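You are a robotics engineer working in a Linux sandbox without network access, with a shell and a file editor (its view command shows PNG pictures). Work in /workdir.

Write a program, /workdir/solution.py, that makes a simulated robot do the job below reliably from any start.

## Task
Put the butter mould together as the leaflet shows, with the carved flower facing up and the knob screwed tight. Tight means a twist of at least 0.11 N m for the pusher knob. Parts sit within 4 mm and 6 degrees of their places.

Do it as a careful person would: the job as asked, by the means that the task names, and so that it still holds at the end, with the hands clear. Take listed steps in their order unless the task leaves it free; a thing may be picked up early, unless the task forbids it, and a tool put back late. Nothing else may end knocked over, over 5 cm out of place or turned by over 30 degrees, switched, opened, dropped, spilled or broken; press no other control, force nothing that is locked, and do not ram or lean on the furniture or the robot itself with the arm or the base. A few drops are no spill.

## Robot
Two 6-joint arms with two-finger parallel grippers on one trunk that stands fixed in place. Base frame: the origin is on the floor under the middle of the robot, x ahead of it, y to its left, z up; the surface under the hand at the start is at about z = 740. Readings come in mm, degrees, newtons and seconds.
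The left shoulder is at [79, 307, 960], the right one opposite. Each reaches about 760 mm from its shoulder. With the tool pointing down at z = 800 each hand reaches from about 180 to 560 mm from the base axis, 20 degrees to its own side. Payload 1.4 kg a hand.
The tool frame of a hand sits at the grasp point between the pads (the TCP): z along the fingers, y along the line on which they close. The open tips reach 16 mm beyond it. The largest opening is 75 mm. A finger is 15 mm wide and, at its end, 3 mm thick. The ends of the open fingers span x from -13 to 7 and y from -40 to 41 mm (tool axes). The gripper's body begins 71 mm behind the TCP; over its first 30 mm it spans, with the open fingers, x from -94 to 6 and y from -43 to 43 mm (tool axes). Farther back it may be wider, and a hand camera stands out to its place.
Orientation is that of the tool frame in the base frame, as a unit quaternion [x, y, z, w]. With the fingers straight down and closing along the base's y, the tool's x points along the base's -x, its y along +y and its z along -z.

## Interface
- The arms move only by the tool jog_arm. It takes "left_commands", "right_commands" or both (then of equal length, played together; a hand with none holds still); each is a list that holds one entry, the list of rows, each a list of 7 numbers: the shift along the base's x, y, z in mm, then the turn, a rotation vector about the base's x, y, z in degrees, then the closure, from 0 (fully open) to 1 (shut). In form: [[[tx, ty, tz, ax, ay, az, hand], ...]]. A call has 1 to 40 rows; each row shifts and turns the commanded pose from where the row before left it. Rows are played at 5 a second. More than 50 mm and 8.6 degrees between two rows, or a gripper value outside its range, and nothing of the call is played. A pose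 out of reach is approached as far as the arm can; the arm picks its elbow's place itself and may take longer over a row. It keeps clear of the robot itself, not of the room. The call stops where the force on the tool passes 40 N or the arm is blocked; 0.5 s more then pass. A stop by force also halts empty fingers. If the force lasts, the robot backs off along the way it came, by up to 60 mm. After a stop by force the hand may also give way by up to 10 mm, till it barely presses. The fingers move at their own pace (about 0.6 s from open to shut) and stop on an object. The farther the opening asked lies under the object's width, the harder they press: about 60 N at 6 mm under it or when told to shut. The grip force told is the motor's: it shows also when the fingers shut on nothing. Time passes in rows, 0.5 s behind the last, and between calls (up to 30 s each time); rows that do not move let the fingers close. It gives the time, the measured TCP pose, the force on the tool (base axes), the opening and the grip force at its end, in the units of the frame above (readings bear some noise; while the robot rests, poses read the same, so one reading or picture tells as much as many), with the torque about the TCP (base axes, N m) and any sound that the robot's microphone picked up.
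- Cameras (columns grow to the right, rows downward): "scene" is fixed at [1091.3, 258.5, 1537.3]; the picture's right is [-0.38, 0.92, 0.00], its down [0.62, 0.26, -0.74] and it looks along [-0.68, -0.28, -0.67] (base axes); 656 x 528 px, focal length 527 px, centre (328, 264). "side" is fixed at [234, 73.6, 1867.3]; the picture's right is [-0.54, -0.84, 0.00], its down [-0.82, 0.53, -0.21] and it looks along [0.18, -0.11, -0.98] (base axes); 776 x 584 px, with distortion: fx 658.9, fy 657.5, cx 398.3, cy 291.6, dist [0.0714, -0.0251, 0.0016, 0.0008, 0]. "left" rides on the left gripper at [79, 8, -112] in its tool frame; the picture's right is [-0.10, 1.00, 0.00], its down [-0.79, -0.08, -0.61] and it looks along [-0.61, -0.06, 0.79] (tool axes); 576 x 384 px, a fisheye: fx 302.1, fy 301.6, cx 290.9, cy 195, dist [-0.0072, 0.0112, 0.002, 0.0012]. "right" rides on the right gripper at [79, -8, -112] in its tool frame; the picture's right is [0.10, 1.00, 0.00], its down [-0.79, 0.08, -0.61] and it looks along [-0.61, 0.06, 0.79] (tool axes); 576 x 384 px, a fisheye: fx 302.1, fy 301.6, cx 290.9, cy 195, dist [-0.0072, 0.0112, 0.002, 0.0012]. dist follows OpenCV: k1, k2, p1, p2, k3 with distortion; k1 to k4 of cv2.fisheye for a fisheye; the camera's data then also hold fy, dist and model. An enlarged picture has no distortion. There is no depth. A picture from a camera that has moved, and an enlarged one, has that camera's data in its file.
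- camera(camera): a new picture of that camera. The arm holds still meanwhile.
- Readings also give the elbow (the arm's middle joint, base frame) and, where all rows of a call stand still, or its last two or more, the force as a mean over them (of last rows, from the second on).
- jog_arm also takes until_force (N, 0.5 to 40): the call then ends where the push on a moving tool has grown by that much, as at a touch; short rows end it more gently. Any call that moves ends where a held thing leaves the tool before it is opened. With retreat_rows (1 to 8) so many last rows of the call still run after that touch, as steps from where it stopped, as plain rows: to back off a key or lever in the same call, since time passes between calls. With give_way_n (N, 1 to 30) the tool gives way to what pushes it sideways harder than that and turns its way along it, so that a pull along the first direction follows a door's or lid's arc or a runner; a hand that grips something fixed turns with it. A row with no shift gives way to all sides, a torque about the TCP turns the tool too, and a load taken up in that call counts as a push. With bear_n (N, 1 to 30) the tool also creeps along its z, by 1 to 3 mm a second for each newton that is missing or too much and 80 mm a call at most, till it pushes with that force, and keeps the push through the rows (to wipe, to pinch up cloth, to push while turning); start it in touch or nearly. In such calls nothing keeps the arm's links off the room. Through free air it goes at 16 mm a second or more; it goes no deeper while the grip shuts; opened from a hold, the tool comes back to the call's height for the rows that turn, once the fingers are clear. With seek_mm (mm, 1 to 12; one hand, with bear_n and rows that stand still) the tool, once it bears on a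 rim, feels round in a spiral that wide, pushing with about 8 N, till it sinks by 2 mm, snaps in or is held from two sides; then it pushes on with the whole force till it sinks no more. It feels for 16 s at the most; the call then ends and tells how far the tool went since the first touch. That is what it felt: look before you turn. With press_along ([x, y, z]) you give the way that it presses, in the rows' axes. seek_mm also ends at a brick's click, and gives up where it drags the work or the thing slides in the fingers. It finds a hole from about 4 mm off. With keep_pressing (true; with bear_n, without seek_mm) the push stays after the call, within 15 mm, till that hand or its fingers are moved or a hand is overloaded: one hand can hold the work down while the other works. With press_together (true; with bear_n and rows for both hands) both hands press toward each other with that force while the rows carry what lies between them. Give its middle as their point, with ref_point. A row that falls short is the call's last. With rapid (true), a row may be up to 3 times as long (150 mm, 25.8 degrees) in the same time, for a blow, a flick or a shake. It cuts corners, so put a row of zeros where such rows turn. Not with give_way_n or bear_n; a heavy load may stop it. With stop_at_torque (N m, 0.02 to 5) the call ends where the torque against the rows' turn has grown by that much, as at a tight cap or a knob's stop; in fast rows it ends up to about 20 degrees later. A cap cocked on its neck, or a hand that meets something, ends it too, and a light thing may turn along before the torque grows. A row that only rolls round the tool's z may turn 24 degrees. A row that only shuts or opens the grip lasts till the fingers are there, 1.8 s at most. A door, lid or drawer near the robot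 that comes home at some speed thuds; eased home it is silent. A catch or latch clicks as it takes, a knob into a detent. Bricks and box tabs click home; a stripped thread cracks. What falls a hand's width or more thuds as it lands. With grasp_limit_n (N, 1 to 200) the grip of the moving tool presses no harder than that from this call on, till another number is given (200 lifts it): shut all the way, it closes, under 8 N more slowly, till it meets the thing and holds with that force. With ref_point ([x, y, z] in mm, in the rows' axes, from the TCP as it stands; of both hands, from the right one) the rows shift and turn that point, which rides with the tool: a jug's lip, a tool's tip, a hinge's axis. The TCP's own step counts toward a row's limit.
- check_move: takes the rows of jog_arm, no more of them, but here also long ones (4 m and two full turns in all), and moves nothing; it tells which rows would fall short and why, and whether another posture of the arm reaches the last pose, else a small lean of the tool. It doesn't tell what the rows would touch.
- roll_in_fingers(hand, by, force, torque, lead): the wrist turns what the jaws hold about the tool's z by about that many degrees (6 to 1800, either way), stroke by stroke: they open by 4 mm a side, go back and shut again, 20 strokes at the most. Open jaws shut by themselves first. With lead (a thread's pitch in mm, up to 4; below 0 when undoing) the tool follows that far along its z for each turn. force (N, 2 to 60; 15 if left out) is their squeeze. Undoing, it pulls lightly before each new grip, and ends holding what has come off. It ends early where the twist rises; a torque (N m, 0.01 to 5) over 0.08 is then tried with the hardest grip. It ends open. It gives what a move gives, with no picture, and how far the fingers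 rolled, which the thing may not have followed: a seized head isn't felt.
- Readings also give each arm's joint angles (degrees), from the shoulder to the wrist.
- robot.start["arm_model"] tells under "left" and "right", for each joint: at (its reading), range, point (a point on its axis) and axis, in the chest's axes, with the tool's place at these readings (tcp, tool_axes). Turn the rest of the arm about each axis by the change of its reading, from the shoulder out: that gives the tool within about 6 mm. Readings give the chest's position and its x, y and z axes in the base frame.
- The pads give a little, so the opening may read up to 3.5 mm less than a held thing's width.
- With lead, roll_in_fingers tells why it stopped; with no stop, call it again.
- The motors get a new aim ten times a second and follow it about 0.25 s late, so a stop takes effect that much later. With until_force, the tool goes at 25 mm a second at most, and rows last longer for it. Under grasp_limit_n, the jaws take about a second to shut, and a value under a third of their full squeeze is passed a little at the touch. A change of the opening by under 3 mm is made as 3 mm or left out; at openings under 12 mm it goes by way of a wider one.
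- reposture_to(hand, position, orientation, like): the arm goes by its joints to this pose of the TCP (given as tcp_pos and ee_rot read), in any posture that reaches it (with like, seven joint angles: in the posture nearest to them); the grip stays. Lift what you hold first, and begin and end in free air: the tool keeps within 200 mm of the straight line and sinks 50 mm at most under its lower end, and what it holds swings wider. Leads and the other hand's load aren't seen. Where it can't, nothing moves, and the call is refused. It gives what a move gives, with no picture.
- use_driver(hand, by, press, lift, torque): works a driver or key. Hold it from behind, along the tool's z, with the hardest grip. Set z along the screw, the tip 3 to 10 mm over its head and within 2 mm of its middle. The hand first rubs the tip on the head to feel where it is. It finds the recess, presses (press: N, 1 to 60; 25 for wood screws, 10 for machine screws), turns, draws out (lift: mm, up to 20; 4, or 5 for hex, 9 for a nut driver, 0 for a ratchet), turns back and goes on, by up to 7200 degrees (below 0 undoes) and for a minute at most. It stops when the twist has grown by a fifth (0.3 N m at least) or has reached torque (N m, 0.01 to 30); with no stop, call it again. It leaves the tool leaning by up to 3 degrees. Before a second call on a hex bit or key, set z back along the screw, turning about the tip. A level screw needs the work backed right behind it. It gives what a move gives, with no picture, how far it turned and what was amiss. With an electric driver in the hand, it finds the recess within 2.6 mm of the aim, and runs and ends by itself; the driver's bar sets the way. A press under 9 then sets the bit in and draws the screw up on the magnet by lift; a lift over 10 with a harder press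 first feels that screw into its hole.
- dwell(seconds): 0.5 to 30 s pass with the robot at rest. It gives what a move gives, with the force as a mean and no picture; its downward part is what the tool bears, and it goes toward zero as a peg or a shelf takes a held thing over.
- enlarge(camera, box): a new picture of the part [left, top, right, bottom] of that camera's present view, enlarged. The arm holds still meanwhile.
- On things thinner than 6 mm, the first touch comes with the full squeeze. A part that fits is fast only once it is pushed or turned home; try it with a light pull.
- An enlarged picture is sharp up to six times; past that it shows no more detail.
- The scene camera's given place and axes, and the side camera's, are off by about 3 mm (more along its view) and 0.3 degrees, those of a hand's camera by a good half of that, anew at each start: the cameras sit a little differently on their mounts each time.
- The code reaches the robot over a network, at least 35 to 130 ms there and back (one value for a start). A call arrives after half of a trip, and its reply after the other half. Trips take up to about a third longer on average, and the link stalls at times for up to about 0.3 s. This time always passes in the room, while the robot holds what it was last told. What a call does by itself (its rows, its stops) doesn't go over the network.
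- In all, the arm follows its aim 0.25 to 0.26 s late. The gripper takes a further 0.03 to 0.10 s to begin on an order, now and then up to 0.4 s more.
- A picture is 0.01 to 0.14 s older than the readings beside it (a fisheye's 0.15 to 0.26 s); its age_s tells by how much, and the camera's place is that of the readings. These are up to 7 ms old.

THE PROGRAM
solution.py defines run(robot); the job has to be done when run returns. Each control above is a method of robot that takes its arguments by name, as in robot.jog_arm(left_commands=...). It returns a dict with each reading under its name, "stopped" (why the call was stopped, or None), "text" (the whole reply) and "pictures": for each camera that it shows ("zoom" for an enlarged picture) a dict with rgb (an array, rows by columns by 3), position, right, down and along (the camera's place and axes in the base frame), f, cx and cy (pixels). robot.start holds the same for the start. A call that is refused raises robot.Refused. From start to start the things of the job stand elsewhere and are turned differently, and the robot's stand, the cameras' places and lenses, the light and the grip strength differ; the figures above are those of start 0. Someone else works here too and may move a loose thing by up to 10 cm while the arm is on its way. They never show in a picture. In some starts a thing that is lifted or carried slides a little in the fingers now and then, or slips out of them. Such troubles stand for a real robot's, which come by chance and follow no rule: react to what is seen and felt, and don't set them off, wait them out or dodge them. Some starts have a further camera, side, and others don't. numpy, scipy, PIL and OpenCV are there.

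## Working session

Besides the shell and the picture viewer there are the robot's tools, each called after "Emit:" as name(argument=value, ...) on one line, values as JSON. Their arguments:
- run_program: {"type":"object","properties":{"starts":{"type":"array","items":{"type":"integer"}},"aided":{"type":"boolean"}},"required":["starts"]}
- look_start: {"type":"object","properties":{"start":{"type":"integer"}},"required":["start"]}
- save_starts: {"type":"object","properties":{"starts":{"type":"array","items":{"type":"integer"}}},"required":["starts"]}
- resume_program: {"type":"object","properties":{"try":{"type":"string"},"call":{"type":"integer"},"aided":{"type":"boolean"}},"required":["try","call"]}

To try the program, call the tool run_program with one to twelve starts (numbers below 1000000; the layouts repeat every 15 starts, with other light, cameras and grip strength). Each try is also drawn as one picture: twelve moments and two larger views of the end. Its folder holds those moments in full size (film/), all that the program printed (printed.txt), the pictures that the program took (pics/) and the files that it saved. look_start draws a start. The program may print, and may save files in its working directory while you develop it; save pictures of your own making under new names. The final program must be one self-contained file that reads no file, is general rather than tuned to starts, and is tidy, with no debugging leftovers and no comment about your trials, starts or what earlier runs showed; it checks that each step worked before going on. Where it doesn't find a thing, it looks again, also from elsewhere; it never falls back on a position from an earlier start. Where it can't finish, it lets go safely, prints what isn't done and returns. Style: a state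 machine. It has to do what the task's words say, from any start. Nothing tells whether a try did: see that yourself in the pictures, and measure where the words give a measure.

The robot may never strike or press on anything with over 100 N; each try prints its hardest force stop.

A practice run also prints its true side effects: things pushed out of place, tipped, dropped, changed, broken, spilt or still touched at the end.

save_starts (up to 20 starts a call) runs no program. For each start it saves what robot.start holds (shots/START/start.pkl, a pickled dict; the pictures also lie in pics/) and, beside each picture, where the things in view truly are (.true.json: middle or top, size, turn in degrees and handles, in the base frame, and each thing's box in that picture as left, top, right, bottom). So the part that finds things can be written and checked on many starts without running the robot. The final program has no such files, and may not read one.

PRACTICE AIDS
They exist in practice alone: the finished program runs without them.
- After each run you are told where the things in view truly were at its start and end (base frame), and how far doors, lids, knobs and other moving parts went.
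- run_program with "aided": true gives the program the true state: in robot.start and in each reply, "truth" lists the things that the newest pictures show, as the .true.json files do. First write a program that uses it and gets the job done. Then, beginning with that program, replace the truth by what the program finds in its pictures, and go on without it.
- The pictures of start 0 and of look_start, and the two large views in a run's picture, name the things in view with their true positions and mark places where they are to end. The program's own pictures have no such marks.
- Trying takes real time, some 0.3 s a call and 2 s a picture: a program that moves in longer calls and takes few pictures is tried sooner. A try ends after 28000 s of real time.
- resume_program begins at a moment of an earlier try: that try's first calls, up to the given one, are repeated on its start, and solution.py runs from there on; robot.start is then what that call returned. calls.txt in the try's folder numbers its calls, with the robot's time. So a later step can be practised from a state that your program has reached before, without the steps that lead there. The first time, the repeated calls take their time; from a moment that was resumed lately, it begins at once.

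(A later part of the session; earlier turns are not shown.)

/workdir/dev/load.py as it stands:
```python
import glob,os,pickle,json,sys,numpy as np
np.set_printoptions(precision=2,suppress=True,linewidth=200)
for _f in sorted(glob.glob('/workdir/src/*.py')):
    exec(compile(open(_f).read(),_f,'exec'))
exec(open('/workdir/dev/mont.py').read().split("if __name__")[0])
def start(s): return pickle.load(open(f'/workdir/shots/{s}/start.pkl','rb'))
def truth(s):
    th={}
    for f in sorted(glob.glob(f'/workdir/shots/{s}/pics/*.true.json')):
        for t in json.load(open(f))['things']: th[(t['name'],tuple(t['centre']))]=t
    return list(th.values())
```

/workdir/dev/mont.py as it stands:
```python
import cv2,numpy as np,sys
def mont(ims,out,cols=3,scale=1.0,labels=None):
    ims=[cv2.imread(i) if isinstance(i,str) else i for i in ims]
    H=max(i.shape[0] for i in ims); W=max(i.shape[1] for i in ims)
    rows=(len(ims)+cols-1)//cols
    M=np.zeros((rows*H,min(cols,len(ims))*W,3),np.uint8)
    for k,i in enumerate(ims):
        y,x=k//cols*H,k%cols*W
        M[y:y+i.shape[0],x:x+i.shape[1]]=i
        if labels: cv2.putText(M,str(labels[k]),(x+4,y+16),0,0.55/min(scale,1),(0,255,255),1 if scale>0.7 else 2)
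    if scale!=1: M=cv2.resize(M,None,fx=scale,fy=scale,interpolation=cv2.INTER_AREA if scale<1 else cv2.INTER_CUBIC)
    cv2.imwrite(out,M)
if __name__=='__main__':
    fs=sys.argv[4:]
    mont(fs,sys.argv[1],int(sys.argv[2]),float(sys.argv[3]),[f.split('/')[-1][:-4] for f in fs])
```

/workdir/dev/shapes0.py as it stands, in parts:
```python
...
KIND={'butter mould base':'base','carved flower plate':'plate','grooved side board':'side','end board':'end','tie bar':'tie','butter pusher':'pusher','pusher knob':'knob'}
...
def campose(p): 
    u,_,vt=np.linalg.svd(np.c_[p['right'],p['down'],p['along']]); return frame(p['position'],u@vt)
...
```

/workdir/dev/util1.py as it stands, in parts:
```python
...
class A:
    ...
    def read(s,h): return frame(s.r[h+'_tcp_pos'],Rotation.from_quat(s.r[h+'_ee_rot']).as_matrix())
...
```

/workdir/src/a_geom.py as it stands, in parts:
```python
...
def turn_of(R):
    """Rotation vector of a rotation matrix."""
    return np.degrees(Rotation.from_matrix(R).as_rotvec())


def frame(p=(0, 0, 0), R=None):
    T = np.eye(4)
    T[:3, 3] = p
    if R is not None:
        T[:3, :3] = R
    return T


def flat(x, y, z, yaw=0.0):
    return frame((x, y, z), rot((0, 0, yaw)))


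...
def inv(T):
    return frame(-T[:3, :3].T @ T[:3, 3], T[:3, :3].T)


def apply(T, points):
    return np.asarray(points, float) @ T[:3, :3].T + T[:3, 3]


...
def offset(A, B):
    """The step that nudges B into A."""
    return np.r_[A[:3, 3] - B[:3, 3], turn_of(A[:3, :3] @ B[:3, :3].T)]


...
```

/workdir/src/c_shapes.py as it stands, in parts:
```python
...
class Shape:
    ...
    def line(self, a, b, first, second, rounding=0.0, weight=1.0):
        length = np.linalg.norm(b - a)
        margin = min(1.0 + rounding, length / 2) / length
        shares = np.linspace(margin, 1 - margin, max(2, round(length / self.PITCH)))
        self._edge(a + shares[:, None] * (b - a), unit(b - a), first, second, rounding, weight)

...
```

View /workdir/tmp/m.png

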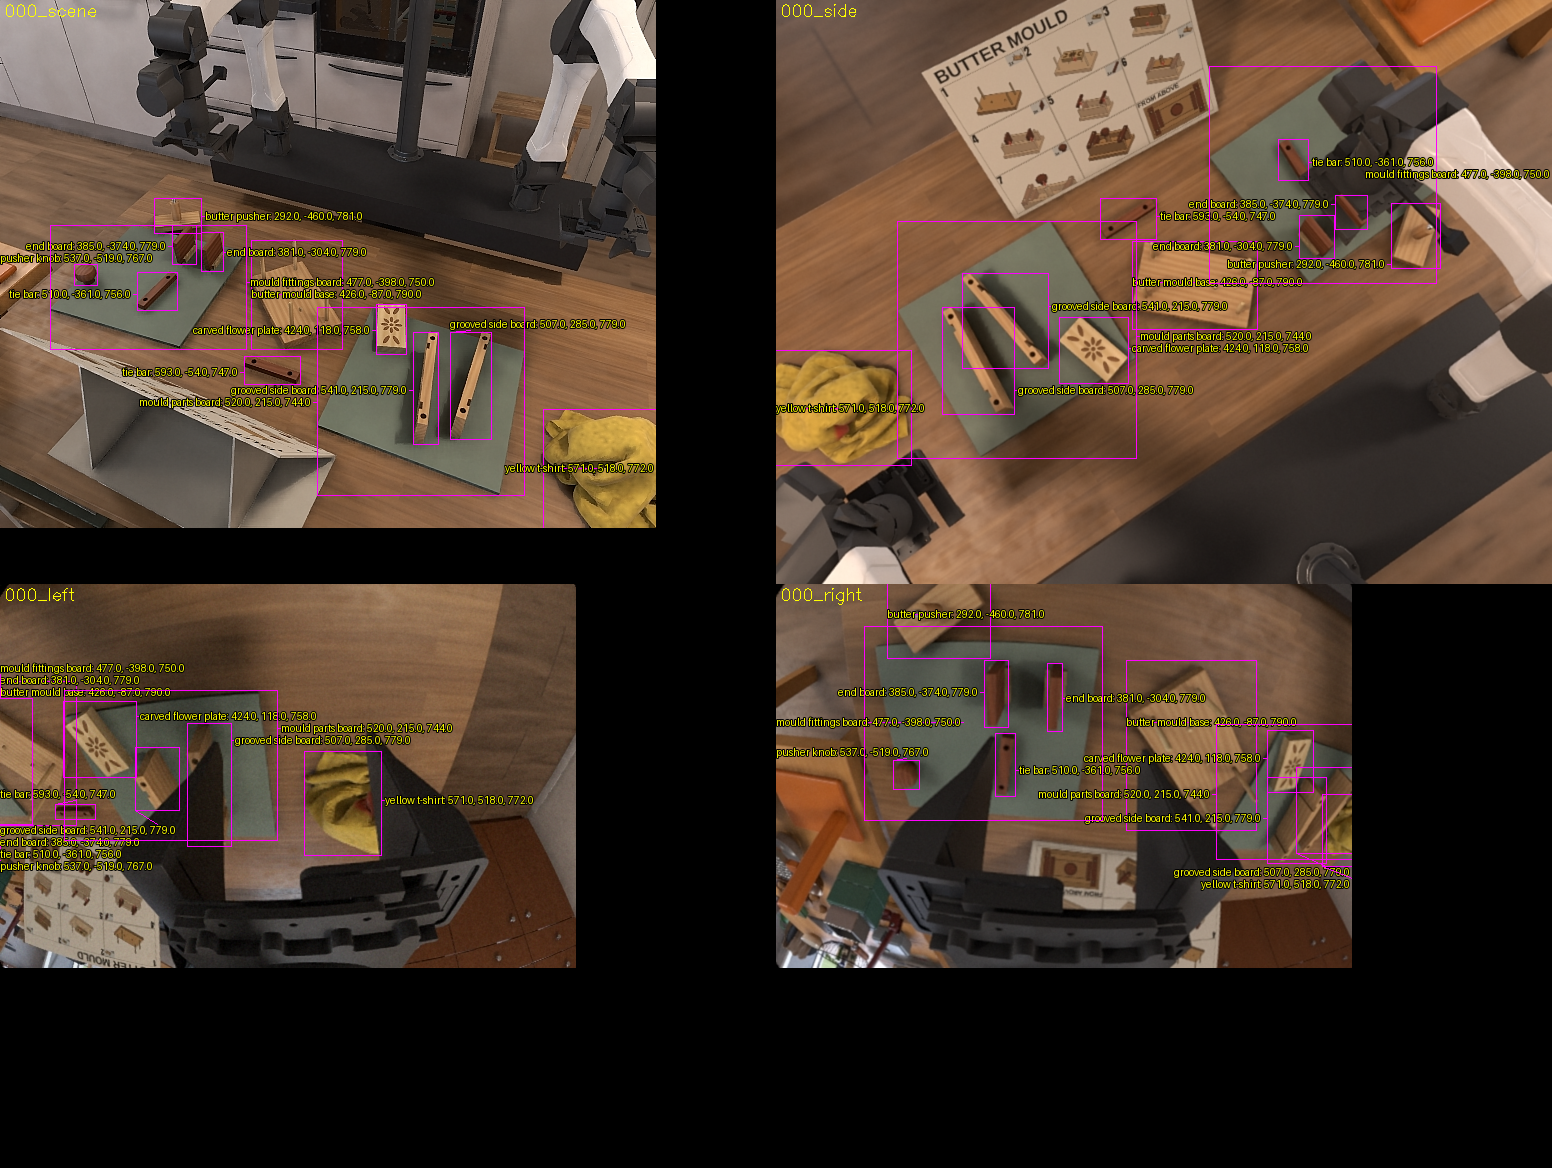

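```bash
cd /workdir && cat > dev/layouts.py <<'EOF'
exec(open('/workdir/dev/load.py').read()); exec(open('/workdir/dev/shapes0.py').read())
ims=[]
for s in range(15):
    im=np.full((420,600,3),255,np.uint8)
    P=lambda x,y:(int(300-y*0.42),int(400-x*0.42))
    for h in(-300,300):
        cv2.circle(im,P(60,h),int(530*0.42),(200,200,200),1); cv2.circle(im,P(60,h),3,(0,0,0),-1)
    for t in sorted(truth(s),key=lambda t:-t.get('size',[0,0])[1]):
        if 'size' in t:
            T=flat(*t['centre'],t['yaw']); a,b=t['size'][0]/2,t['size'][1]/2
            c=apply(T,[(-a,-b,0),(a,-b,0),(a,b,0),(-a,b,0)])
            col=(0,120,0) if 'mould' in t['name'] and 'board' in t['name'] else (0,0,255) if t['tilt'] else (120,60,0)
            cv2.polylines(im,[np.array([P(*p[:2]) for p in c])],True,col,1,cv2.LINE_AA)
            if t['name'] in KIND: cv2.putText(im,KIND[t['name']][:2],P(*t['centre'][:2]),0,0.35,(0,0,0))
            if 'side' in t['name']: cv2.line(im,P(*t['centre'][:2]),P(*apply(T,(0,25,0))[:2]),(0,0,255))
        else:
            cv2.polylines(im,[np.array([P(*p[:2]) for p in t['corners']])],True,(0,200,200),1,cv2.LINE_AA)
    cv2.putText(im,str(s),(5,20),0,0.7,(0,0,0),2); ims.append(im)
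mont(ims,'/workdir/tmp/m.png',3)
EOF
python3 dev/layouts.py
```

```text
(no output)
```

View /workdir/tmp/m.png

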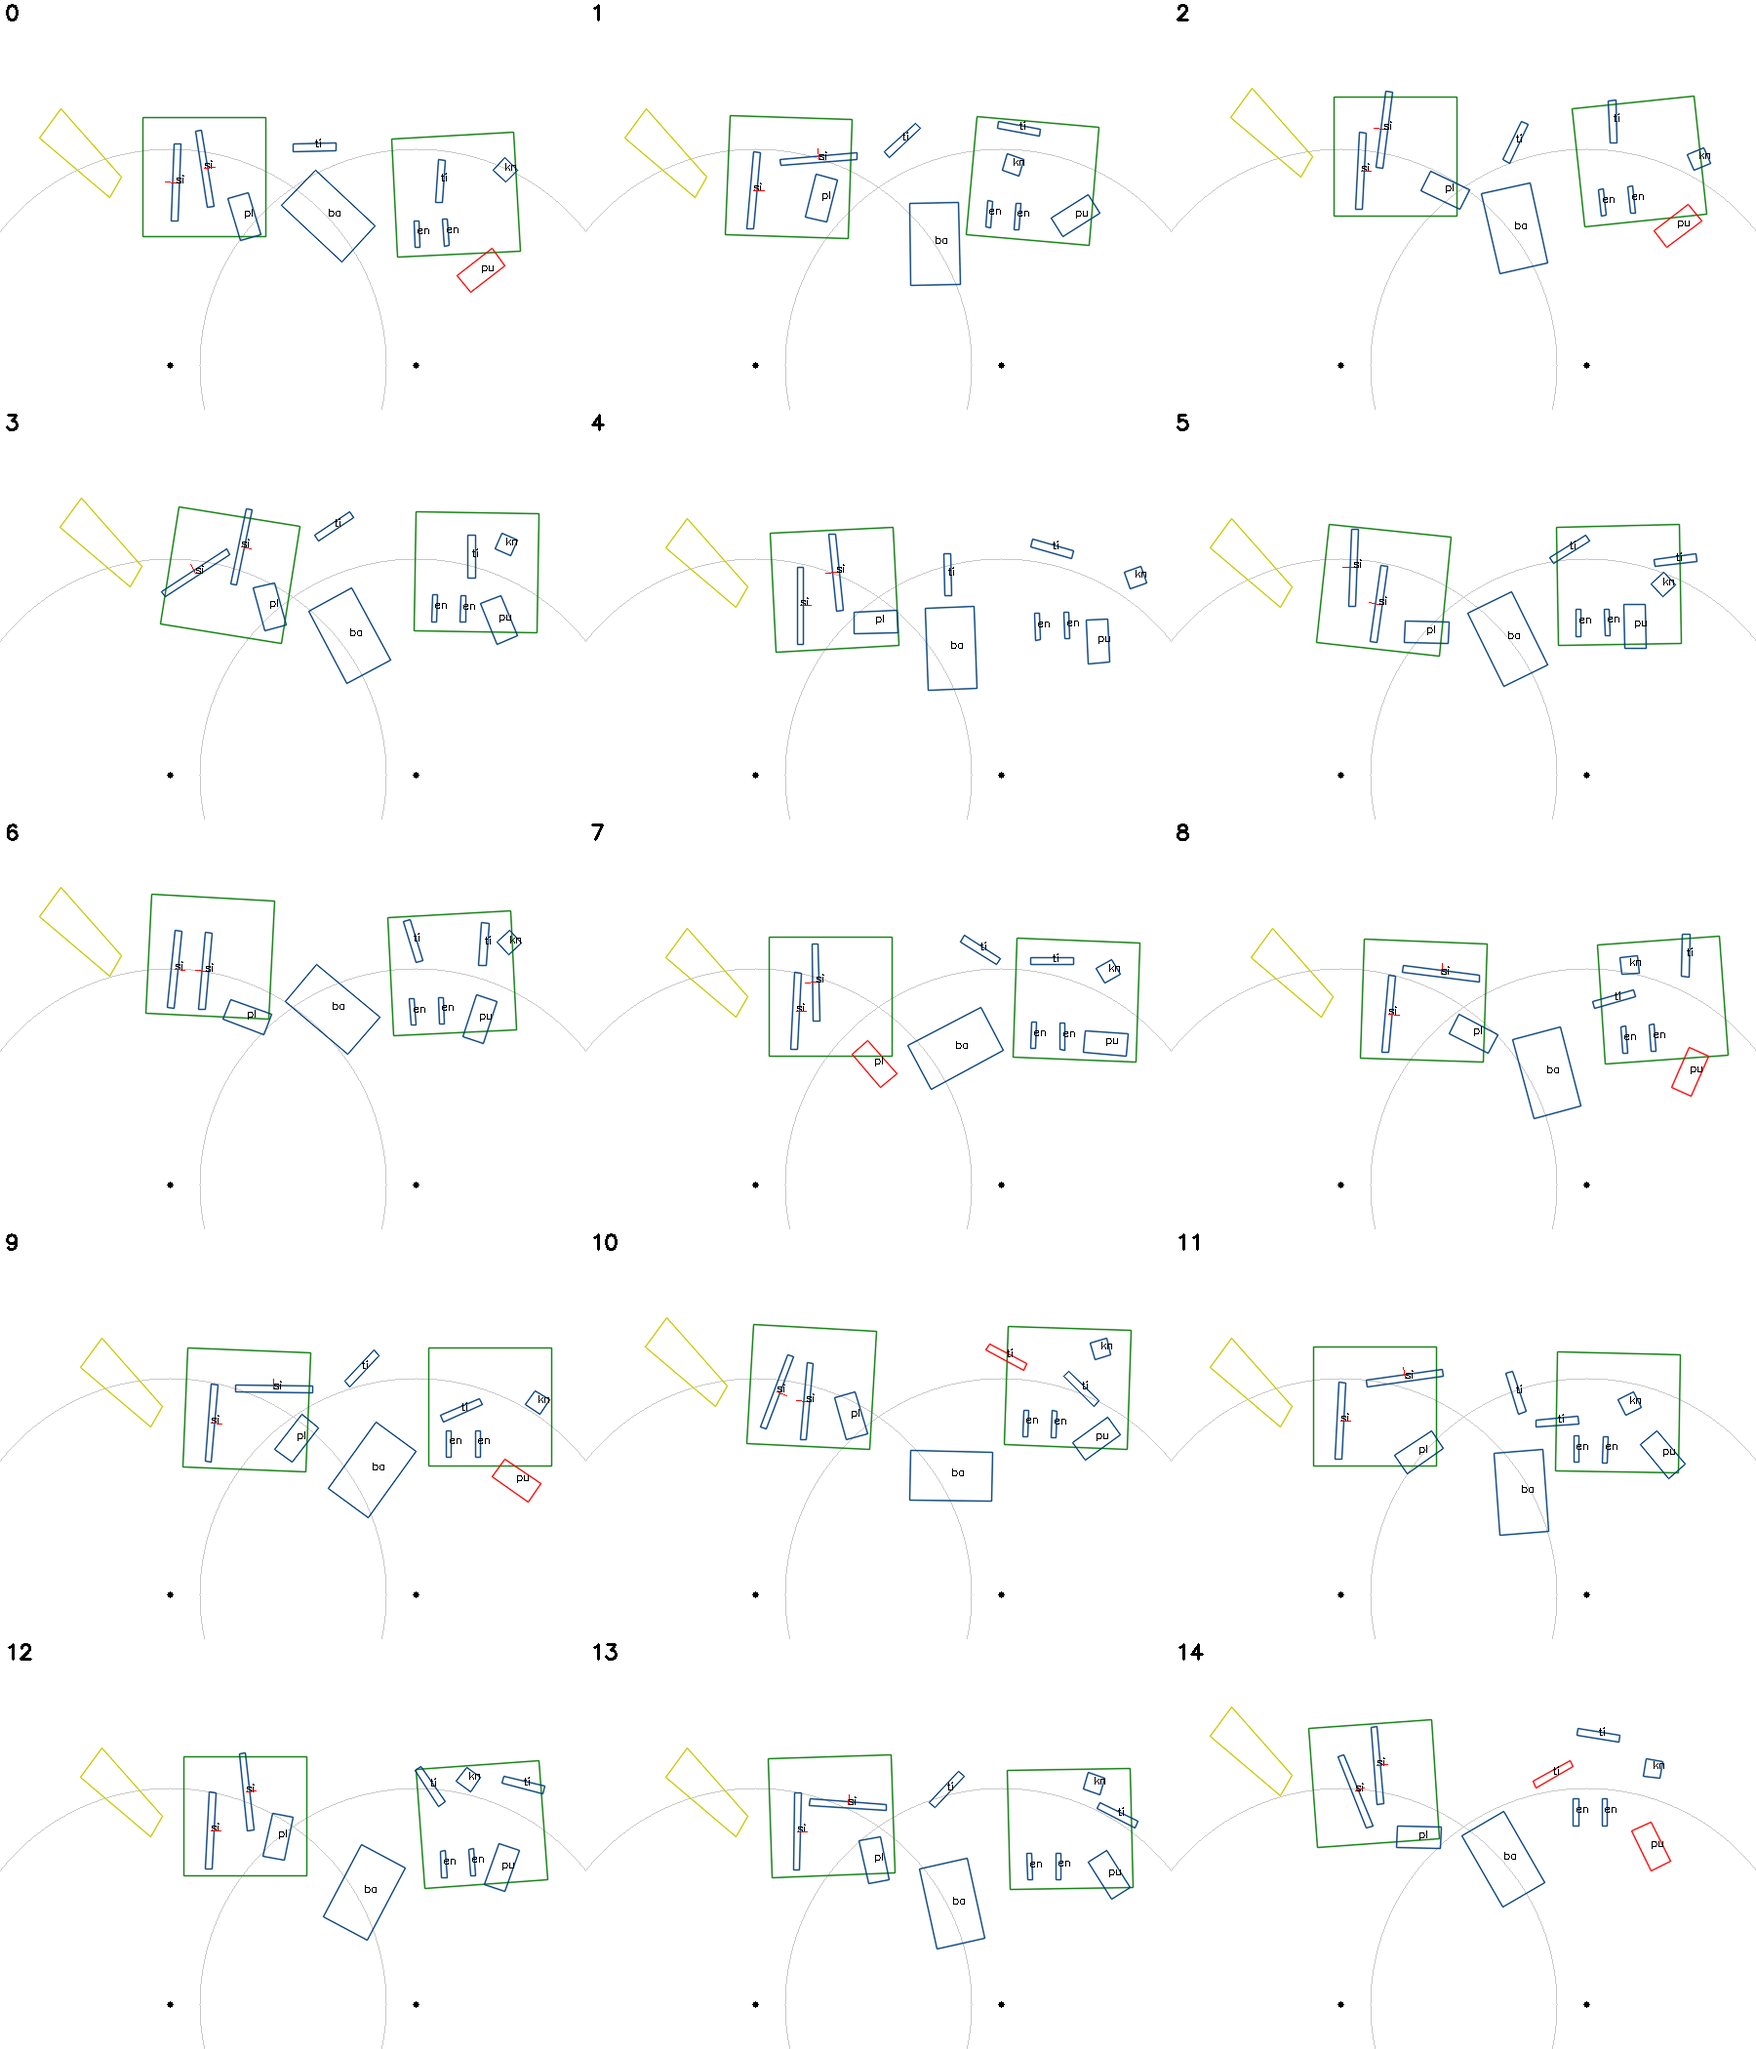

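```bash
cd /workdir && python3 -c "import mujoco" ; cat > tmp/t.py <<'EOF'
exec(open('/workdir/dev/load.py').read()); exec(open('/workdir/dev/shapes0.py').read())
for s in (0,1,2,17,777):
    r=start(s)
    for h in('left','right'):
        T=frame(r[h+'_tcp_pos'],Rotation.from_quat(r[h+'_ee_rot']).as_matrix())
        M=inv(T)@campose(r['pictures'][h]); print(s,h,M[:3,3],turn_of(M[:3,:3]),r['pictures'][h]['f'])
log=pickle.load(open('runs/006_start0/log.pkl','rb'))
ims=[];lab=[]
for e in log:
    if e[0]=='zoom': print(e[1],e[2],e[3]['rgb'].shape,round(e[3]['f']),end=' | ')
    if e[0]=='zoom' and (e[1]=='right' or e[2]=='grip'): ims.append(e[3]['rgb'][...,::-1]); lab.append(e[1]+e[2])
mont(ims[:12],'tmp/m.png',4,0.7,lab)
print([k for k in start(0)], start(0)['pictures']['left'].keys())
EOF
python3 tmp/t.py
```

```text
0 left [  79.16    6.9  -112.04] [-28.53 -31.37  91.7 ] 302.1
0 right [  78.2    -7.86 -112.46] [-30.51 -27.79  81.11] 302.1
1 left [  79.78    7.33 -111.72] [-28.43 -31.41  91.85] 302.1
1 right [  78.78   -8.55 -112.53] [-30.38 -27.72  81.29] 302.1
2 left [  78.65    8.14 -111.85] [-28.48 -31.3   91.76] 302.1
2 right [  79.4    -7.07 -112.65] [-30.49 -27.69  81.17] 302.1
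17 left [  78.98    8.45 -112.19] [-28.38 -31.33  91.73] 302.1
17 right [  79.78   -7.88 -112.28] [-30.48 -27.72  80.98] 302.1
777 left [  78.58    7.27 -111.99] [-28.34 -31.4   91.84] 302.1
777 right [  78.02   -7.71 -112.61] [-30.5  -27.69  81.24] 302.1
scene grip (528, 656, 3) 2522 | scene grip (528, 656, 3) 5484 | scene grip (528, 656, 3) 5484 | right shut (576, 576, 3) 582 | scene grip (528, 656, 3) 2720 | scene grip (528, 656, 3) 5855 | scene grip (528, 656, 3) 5855 | right shut (576, 576, 3) 582 | scene grip (528, 656, 3) 2578 | scene grip (528, 656, 3) 5663 | scene grip (528, 656, 3) 5663 | right shut (576, 576, 3) 582 | right knob (576, 576, 3) 1260 | right knob (576, 576, 3) 1742 | right knob (576, 576, 3) 1896 | scene butter mould base (528, 656, 3) 2303 | scene carved flower plate (528, 656, 3) 3838 | scene grooved side board (528, 656, 3) 2081 | scene end board (528, 656, 3) 6397 | scene tie bar (528, 656, 3) 3715 | scene grooved side board (528, 656, 3) 2081 | scene end board (528, 656, 3) 6518 | scene tie bar (528, 656, 3) 4265 | scene butter pusher (528, 656, 3) 4732 | scene pusher knob (528, 656, 3) 8426 | ['stopped', 'text', 'clock', 'left_tcp_pos', 'left_ee_rot', 'left_force', 'left_moment', 'left_width', 'left_finger_force', 'left_joint angles', 'left_elbow', 'right_tcp_pos', 'right_ee_rot', 'right_force', 'right_moment', 'right_width', 'right_finger_force', 'right_joint angles', 'right_elbow', 'chest position', 'chest axes', 'pictures', 'arm_model'] dict_keys(['position', 'right', 'down', 'along', 'f', 'cx', 'cy', 'fy', 'dist', 'model', 'age_s', 'rgb'])
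```

View /workdir/tmp/m.png

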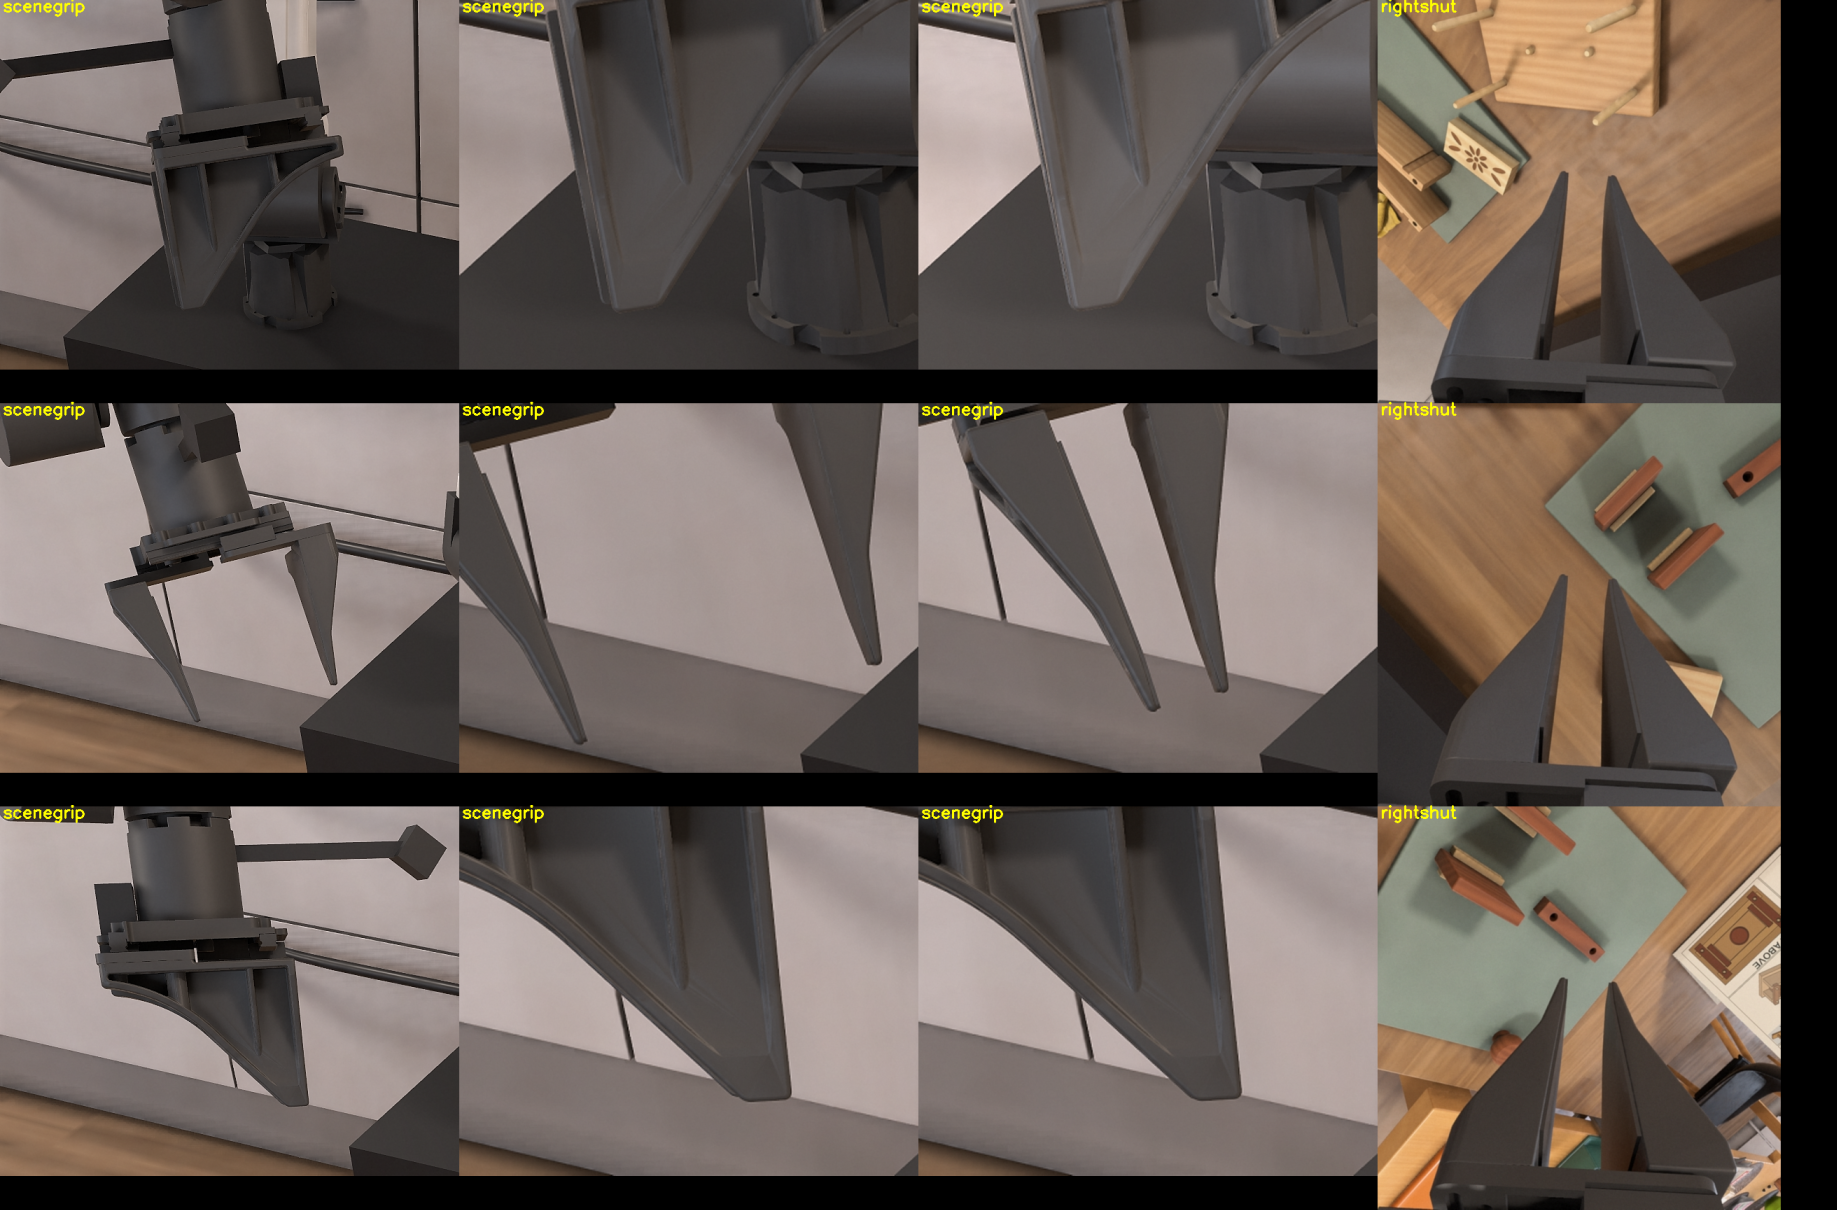

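```bash
cd /workdir && df -h . | tail -1 && cat runs/006_start0/calls.txt | head -12 && ls runs/006_start0/pics | head -12 && cat > tmp/t.py <<'EOF'
exec(open('/workdir/dev/load.py').read()); exec(open('/workdir/dev/shapes0.py').read())
log=pickle.load(open('runs/006_start0/log.pkl','rb'))
st=log[0][1]
for e in log:
    if e[0]=='zoom' and e[1]=='scene': print(offset(campose(e[3]),campose(st['pictures']['scene'])),e[3]['cx'],e[3]['cy']); break
for e in log:
    if e[0]=='zoom' and e[1]=='right':
        r=e[4]; T=frame(r['right_tcp_pos'],Rotation.from_quat(r['right_ee_rot']).as_matrix())
        M=inv(T)@campose(e[3]); print(M[:3,3],turn_of(M[:3,:3]),e[3]['cx'],e[3]['cy'],r['right_width'])
g=[e for e in log if e[0]=='go'][5][3]
print({k:v for k,v in g.items() if k not in('pictures','truth')})
print(st['arm_model']['right'])
EOF
python3 tmp/t.py
```

```text
/dev/vda        252G  1.8G   80G   3% /
1 2.4 s jog_arm
2 4.2 s jog_arm
3 5.5 s jog_arm
4 6.9 s jog_arm
5 8.3 s jog_arm
6 10.2 s jog_arm
7 10.3 s enlarge
8 10.4 s enlarge
9 12.4 s jog_arm
10 12.4 s enlarge
11 12.5 s enlarge
12 14.4 s jog_arm
000_left.json
000_left.png
000_right.json
000_right.png
000_scene.json
000_scene.png
000_side.json
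000_side.png
008_zoom.json
008_zoom.png
009_zoom.json
009_zoom.png
[0. 0. 0. 0. 0. 0.] 656.0 982.2
[  79.26   -8.63 -112.17] [-30.61 -27.73  81.08] 294.8 319.3 14.4
[  79.38   -7.27 -112.09] [-30.57 -27.63  81.16] 294.8 319.3 14.8
[  78.86   -7.08 -112.  ] [-30.64 -27.77  81.06] 294.8 319.3 14.8
[  78.59   -7.58 -111.99] [-30.62 -27.73  81.06] 369.2 826.4 74.9
[  78.76   -7.86 -112.  ] [-30.64 -27.74  81.04] 342.3 764.9 74.9
[  78.42   -7.73 -112.25] [-30.69 -27.71  81.07] 371.7 555.9 74.9
{'stopped': None, 'text': "clock: 10.2\nleft_tcp_pos: [197.0, 561.2, 1000.5]\nleft_ee_rot: [-0.422, 0.907, 0.003, 0.001]\nleft_force: [-0.3, -1.6, -0.9]\nleft_mean force: [-0.98, -1.69, -0.42]\nleft_moment: [0.06, 0.03, 0.01]\nleft_width: 74.9\nleft_finger_force: 0.1\nleft_joint angles: [-60.6, 14.5, 0.0, 83.5, 81.7, 90.3, -10.7]\nleft_elbow: [102.1, 374.9, 1216.0]\nright_tcp_pos: [314.7, -228.0, 1029.6]\nright_ee_rot: [0.849, -0.465, 0.09, -0.234]\nright_force: [1.0, -0.3, 1.7]\nright_mean force: [1.81, 0.11, 1.76]\nright_moment: [-0.04, 0.0, -0.06]\nright_width: 74.9\nright_finger_force: 0.1\nright_joint angles: [18.5, -27.8, 0.0, 120.1, 60.5, 79.6, -101.7]\nright_elbow: [-37.9, -332.8, 1194.0]\nright joints allow a turn about the tool's z of: [240.0, -10.0]\nchest position: [0.0, -0.1, 960.0]\nchest axes: [[1.0, 0.0, 0.0], [0.0, 1.0, 0.0], [0.0, 0.0, 1.0]]", 'clock': 10.2, 'left_tcp_pos': [197.0, 561.2, 1000.5], 'left_ee_rot': [-0.422, 0.907, 0.003, 0.001], 'left_force': [-0.3, -1.6, -0.9], 'left_mean force': [-0.98, -1.69, -0.42], 'left_moment': [0.06, 0.03, 0.01], 'left_width': 74.9, 'left_finger_force': 0.1, 'left_joint angles': [-60.6, 14.5, 0.0, 83.5, 81.7, 90.3, -10.7], 'left_elbow': [102.1, 374.9, 1216.0], 'right_tcp_pos': [314.7, -228.0, 1029.6], 'right_ee_rot': [0.849, -0.465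, 0.09, -0.234], 'right_force': [1.0, -0.3, 1.7], 'right_mean force': [1.81, 0.11, 1.76], 'right_moment': [-0.04, 0.0, -0.06], 'right_width': 74.9, 'right_finger_force': 0.1, 'right_joint angles': [18.5, -27.8, 0.0, 120.1, 60.5, 79.6, -101.7], 'right_elbow': [-37.9, -332.8, 1194.0], "right joints allow a turn about the tool's z of": [240.0, -10.0], 'chest position': [0.0, -0.1, 960.0], 'chest axes': [[1.0, 0.0, 0.0], [0.0, 1.0, 0.0], [0.0, 0.0, 1.0]]}
{'at': [0.19, 8.88, 0.0, 90.41, 80.48, 89.73, -0.11], 'range': [[-148.0, 173.0], [-88.0, 118.0], [0.0, 0.0], [2.0, 175.0], [-88.0, 88.0], [2.0, 178.0], [-118.0, 118.0]], 'point': [[60.0, -300.0, -40.9], [80.0, -299.9, 0.0], [80.0, -299.9, 0.0], [120.7, -299.8, 260.8], [372.2, -299.0, 280.5], [412.0, -298.9, 206.7], [372.7, -298.8, 171.2]], 'axis': [[0.0, 0.0, 1.0], [-0.0032, 1.0, 0.0], [0.0, 0.0, 0.0], [-0.0032, 1.0, 0.0], [-0.0032, 1.0, 0.0], [-1.0, -0.0032, -0.0041], [0.004, 0.0048, -1.0]], 'slides': [False, False, False, False, False, False, False], 'tcp': [329.2, -298.4, 40.0], 'tool_axes': [[-1.0, -0.0052, -0.0041], [-0.0052, 1.0, 0.0048], [0.004, 0.0048, -1.0]]}
```

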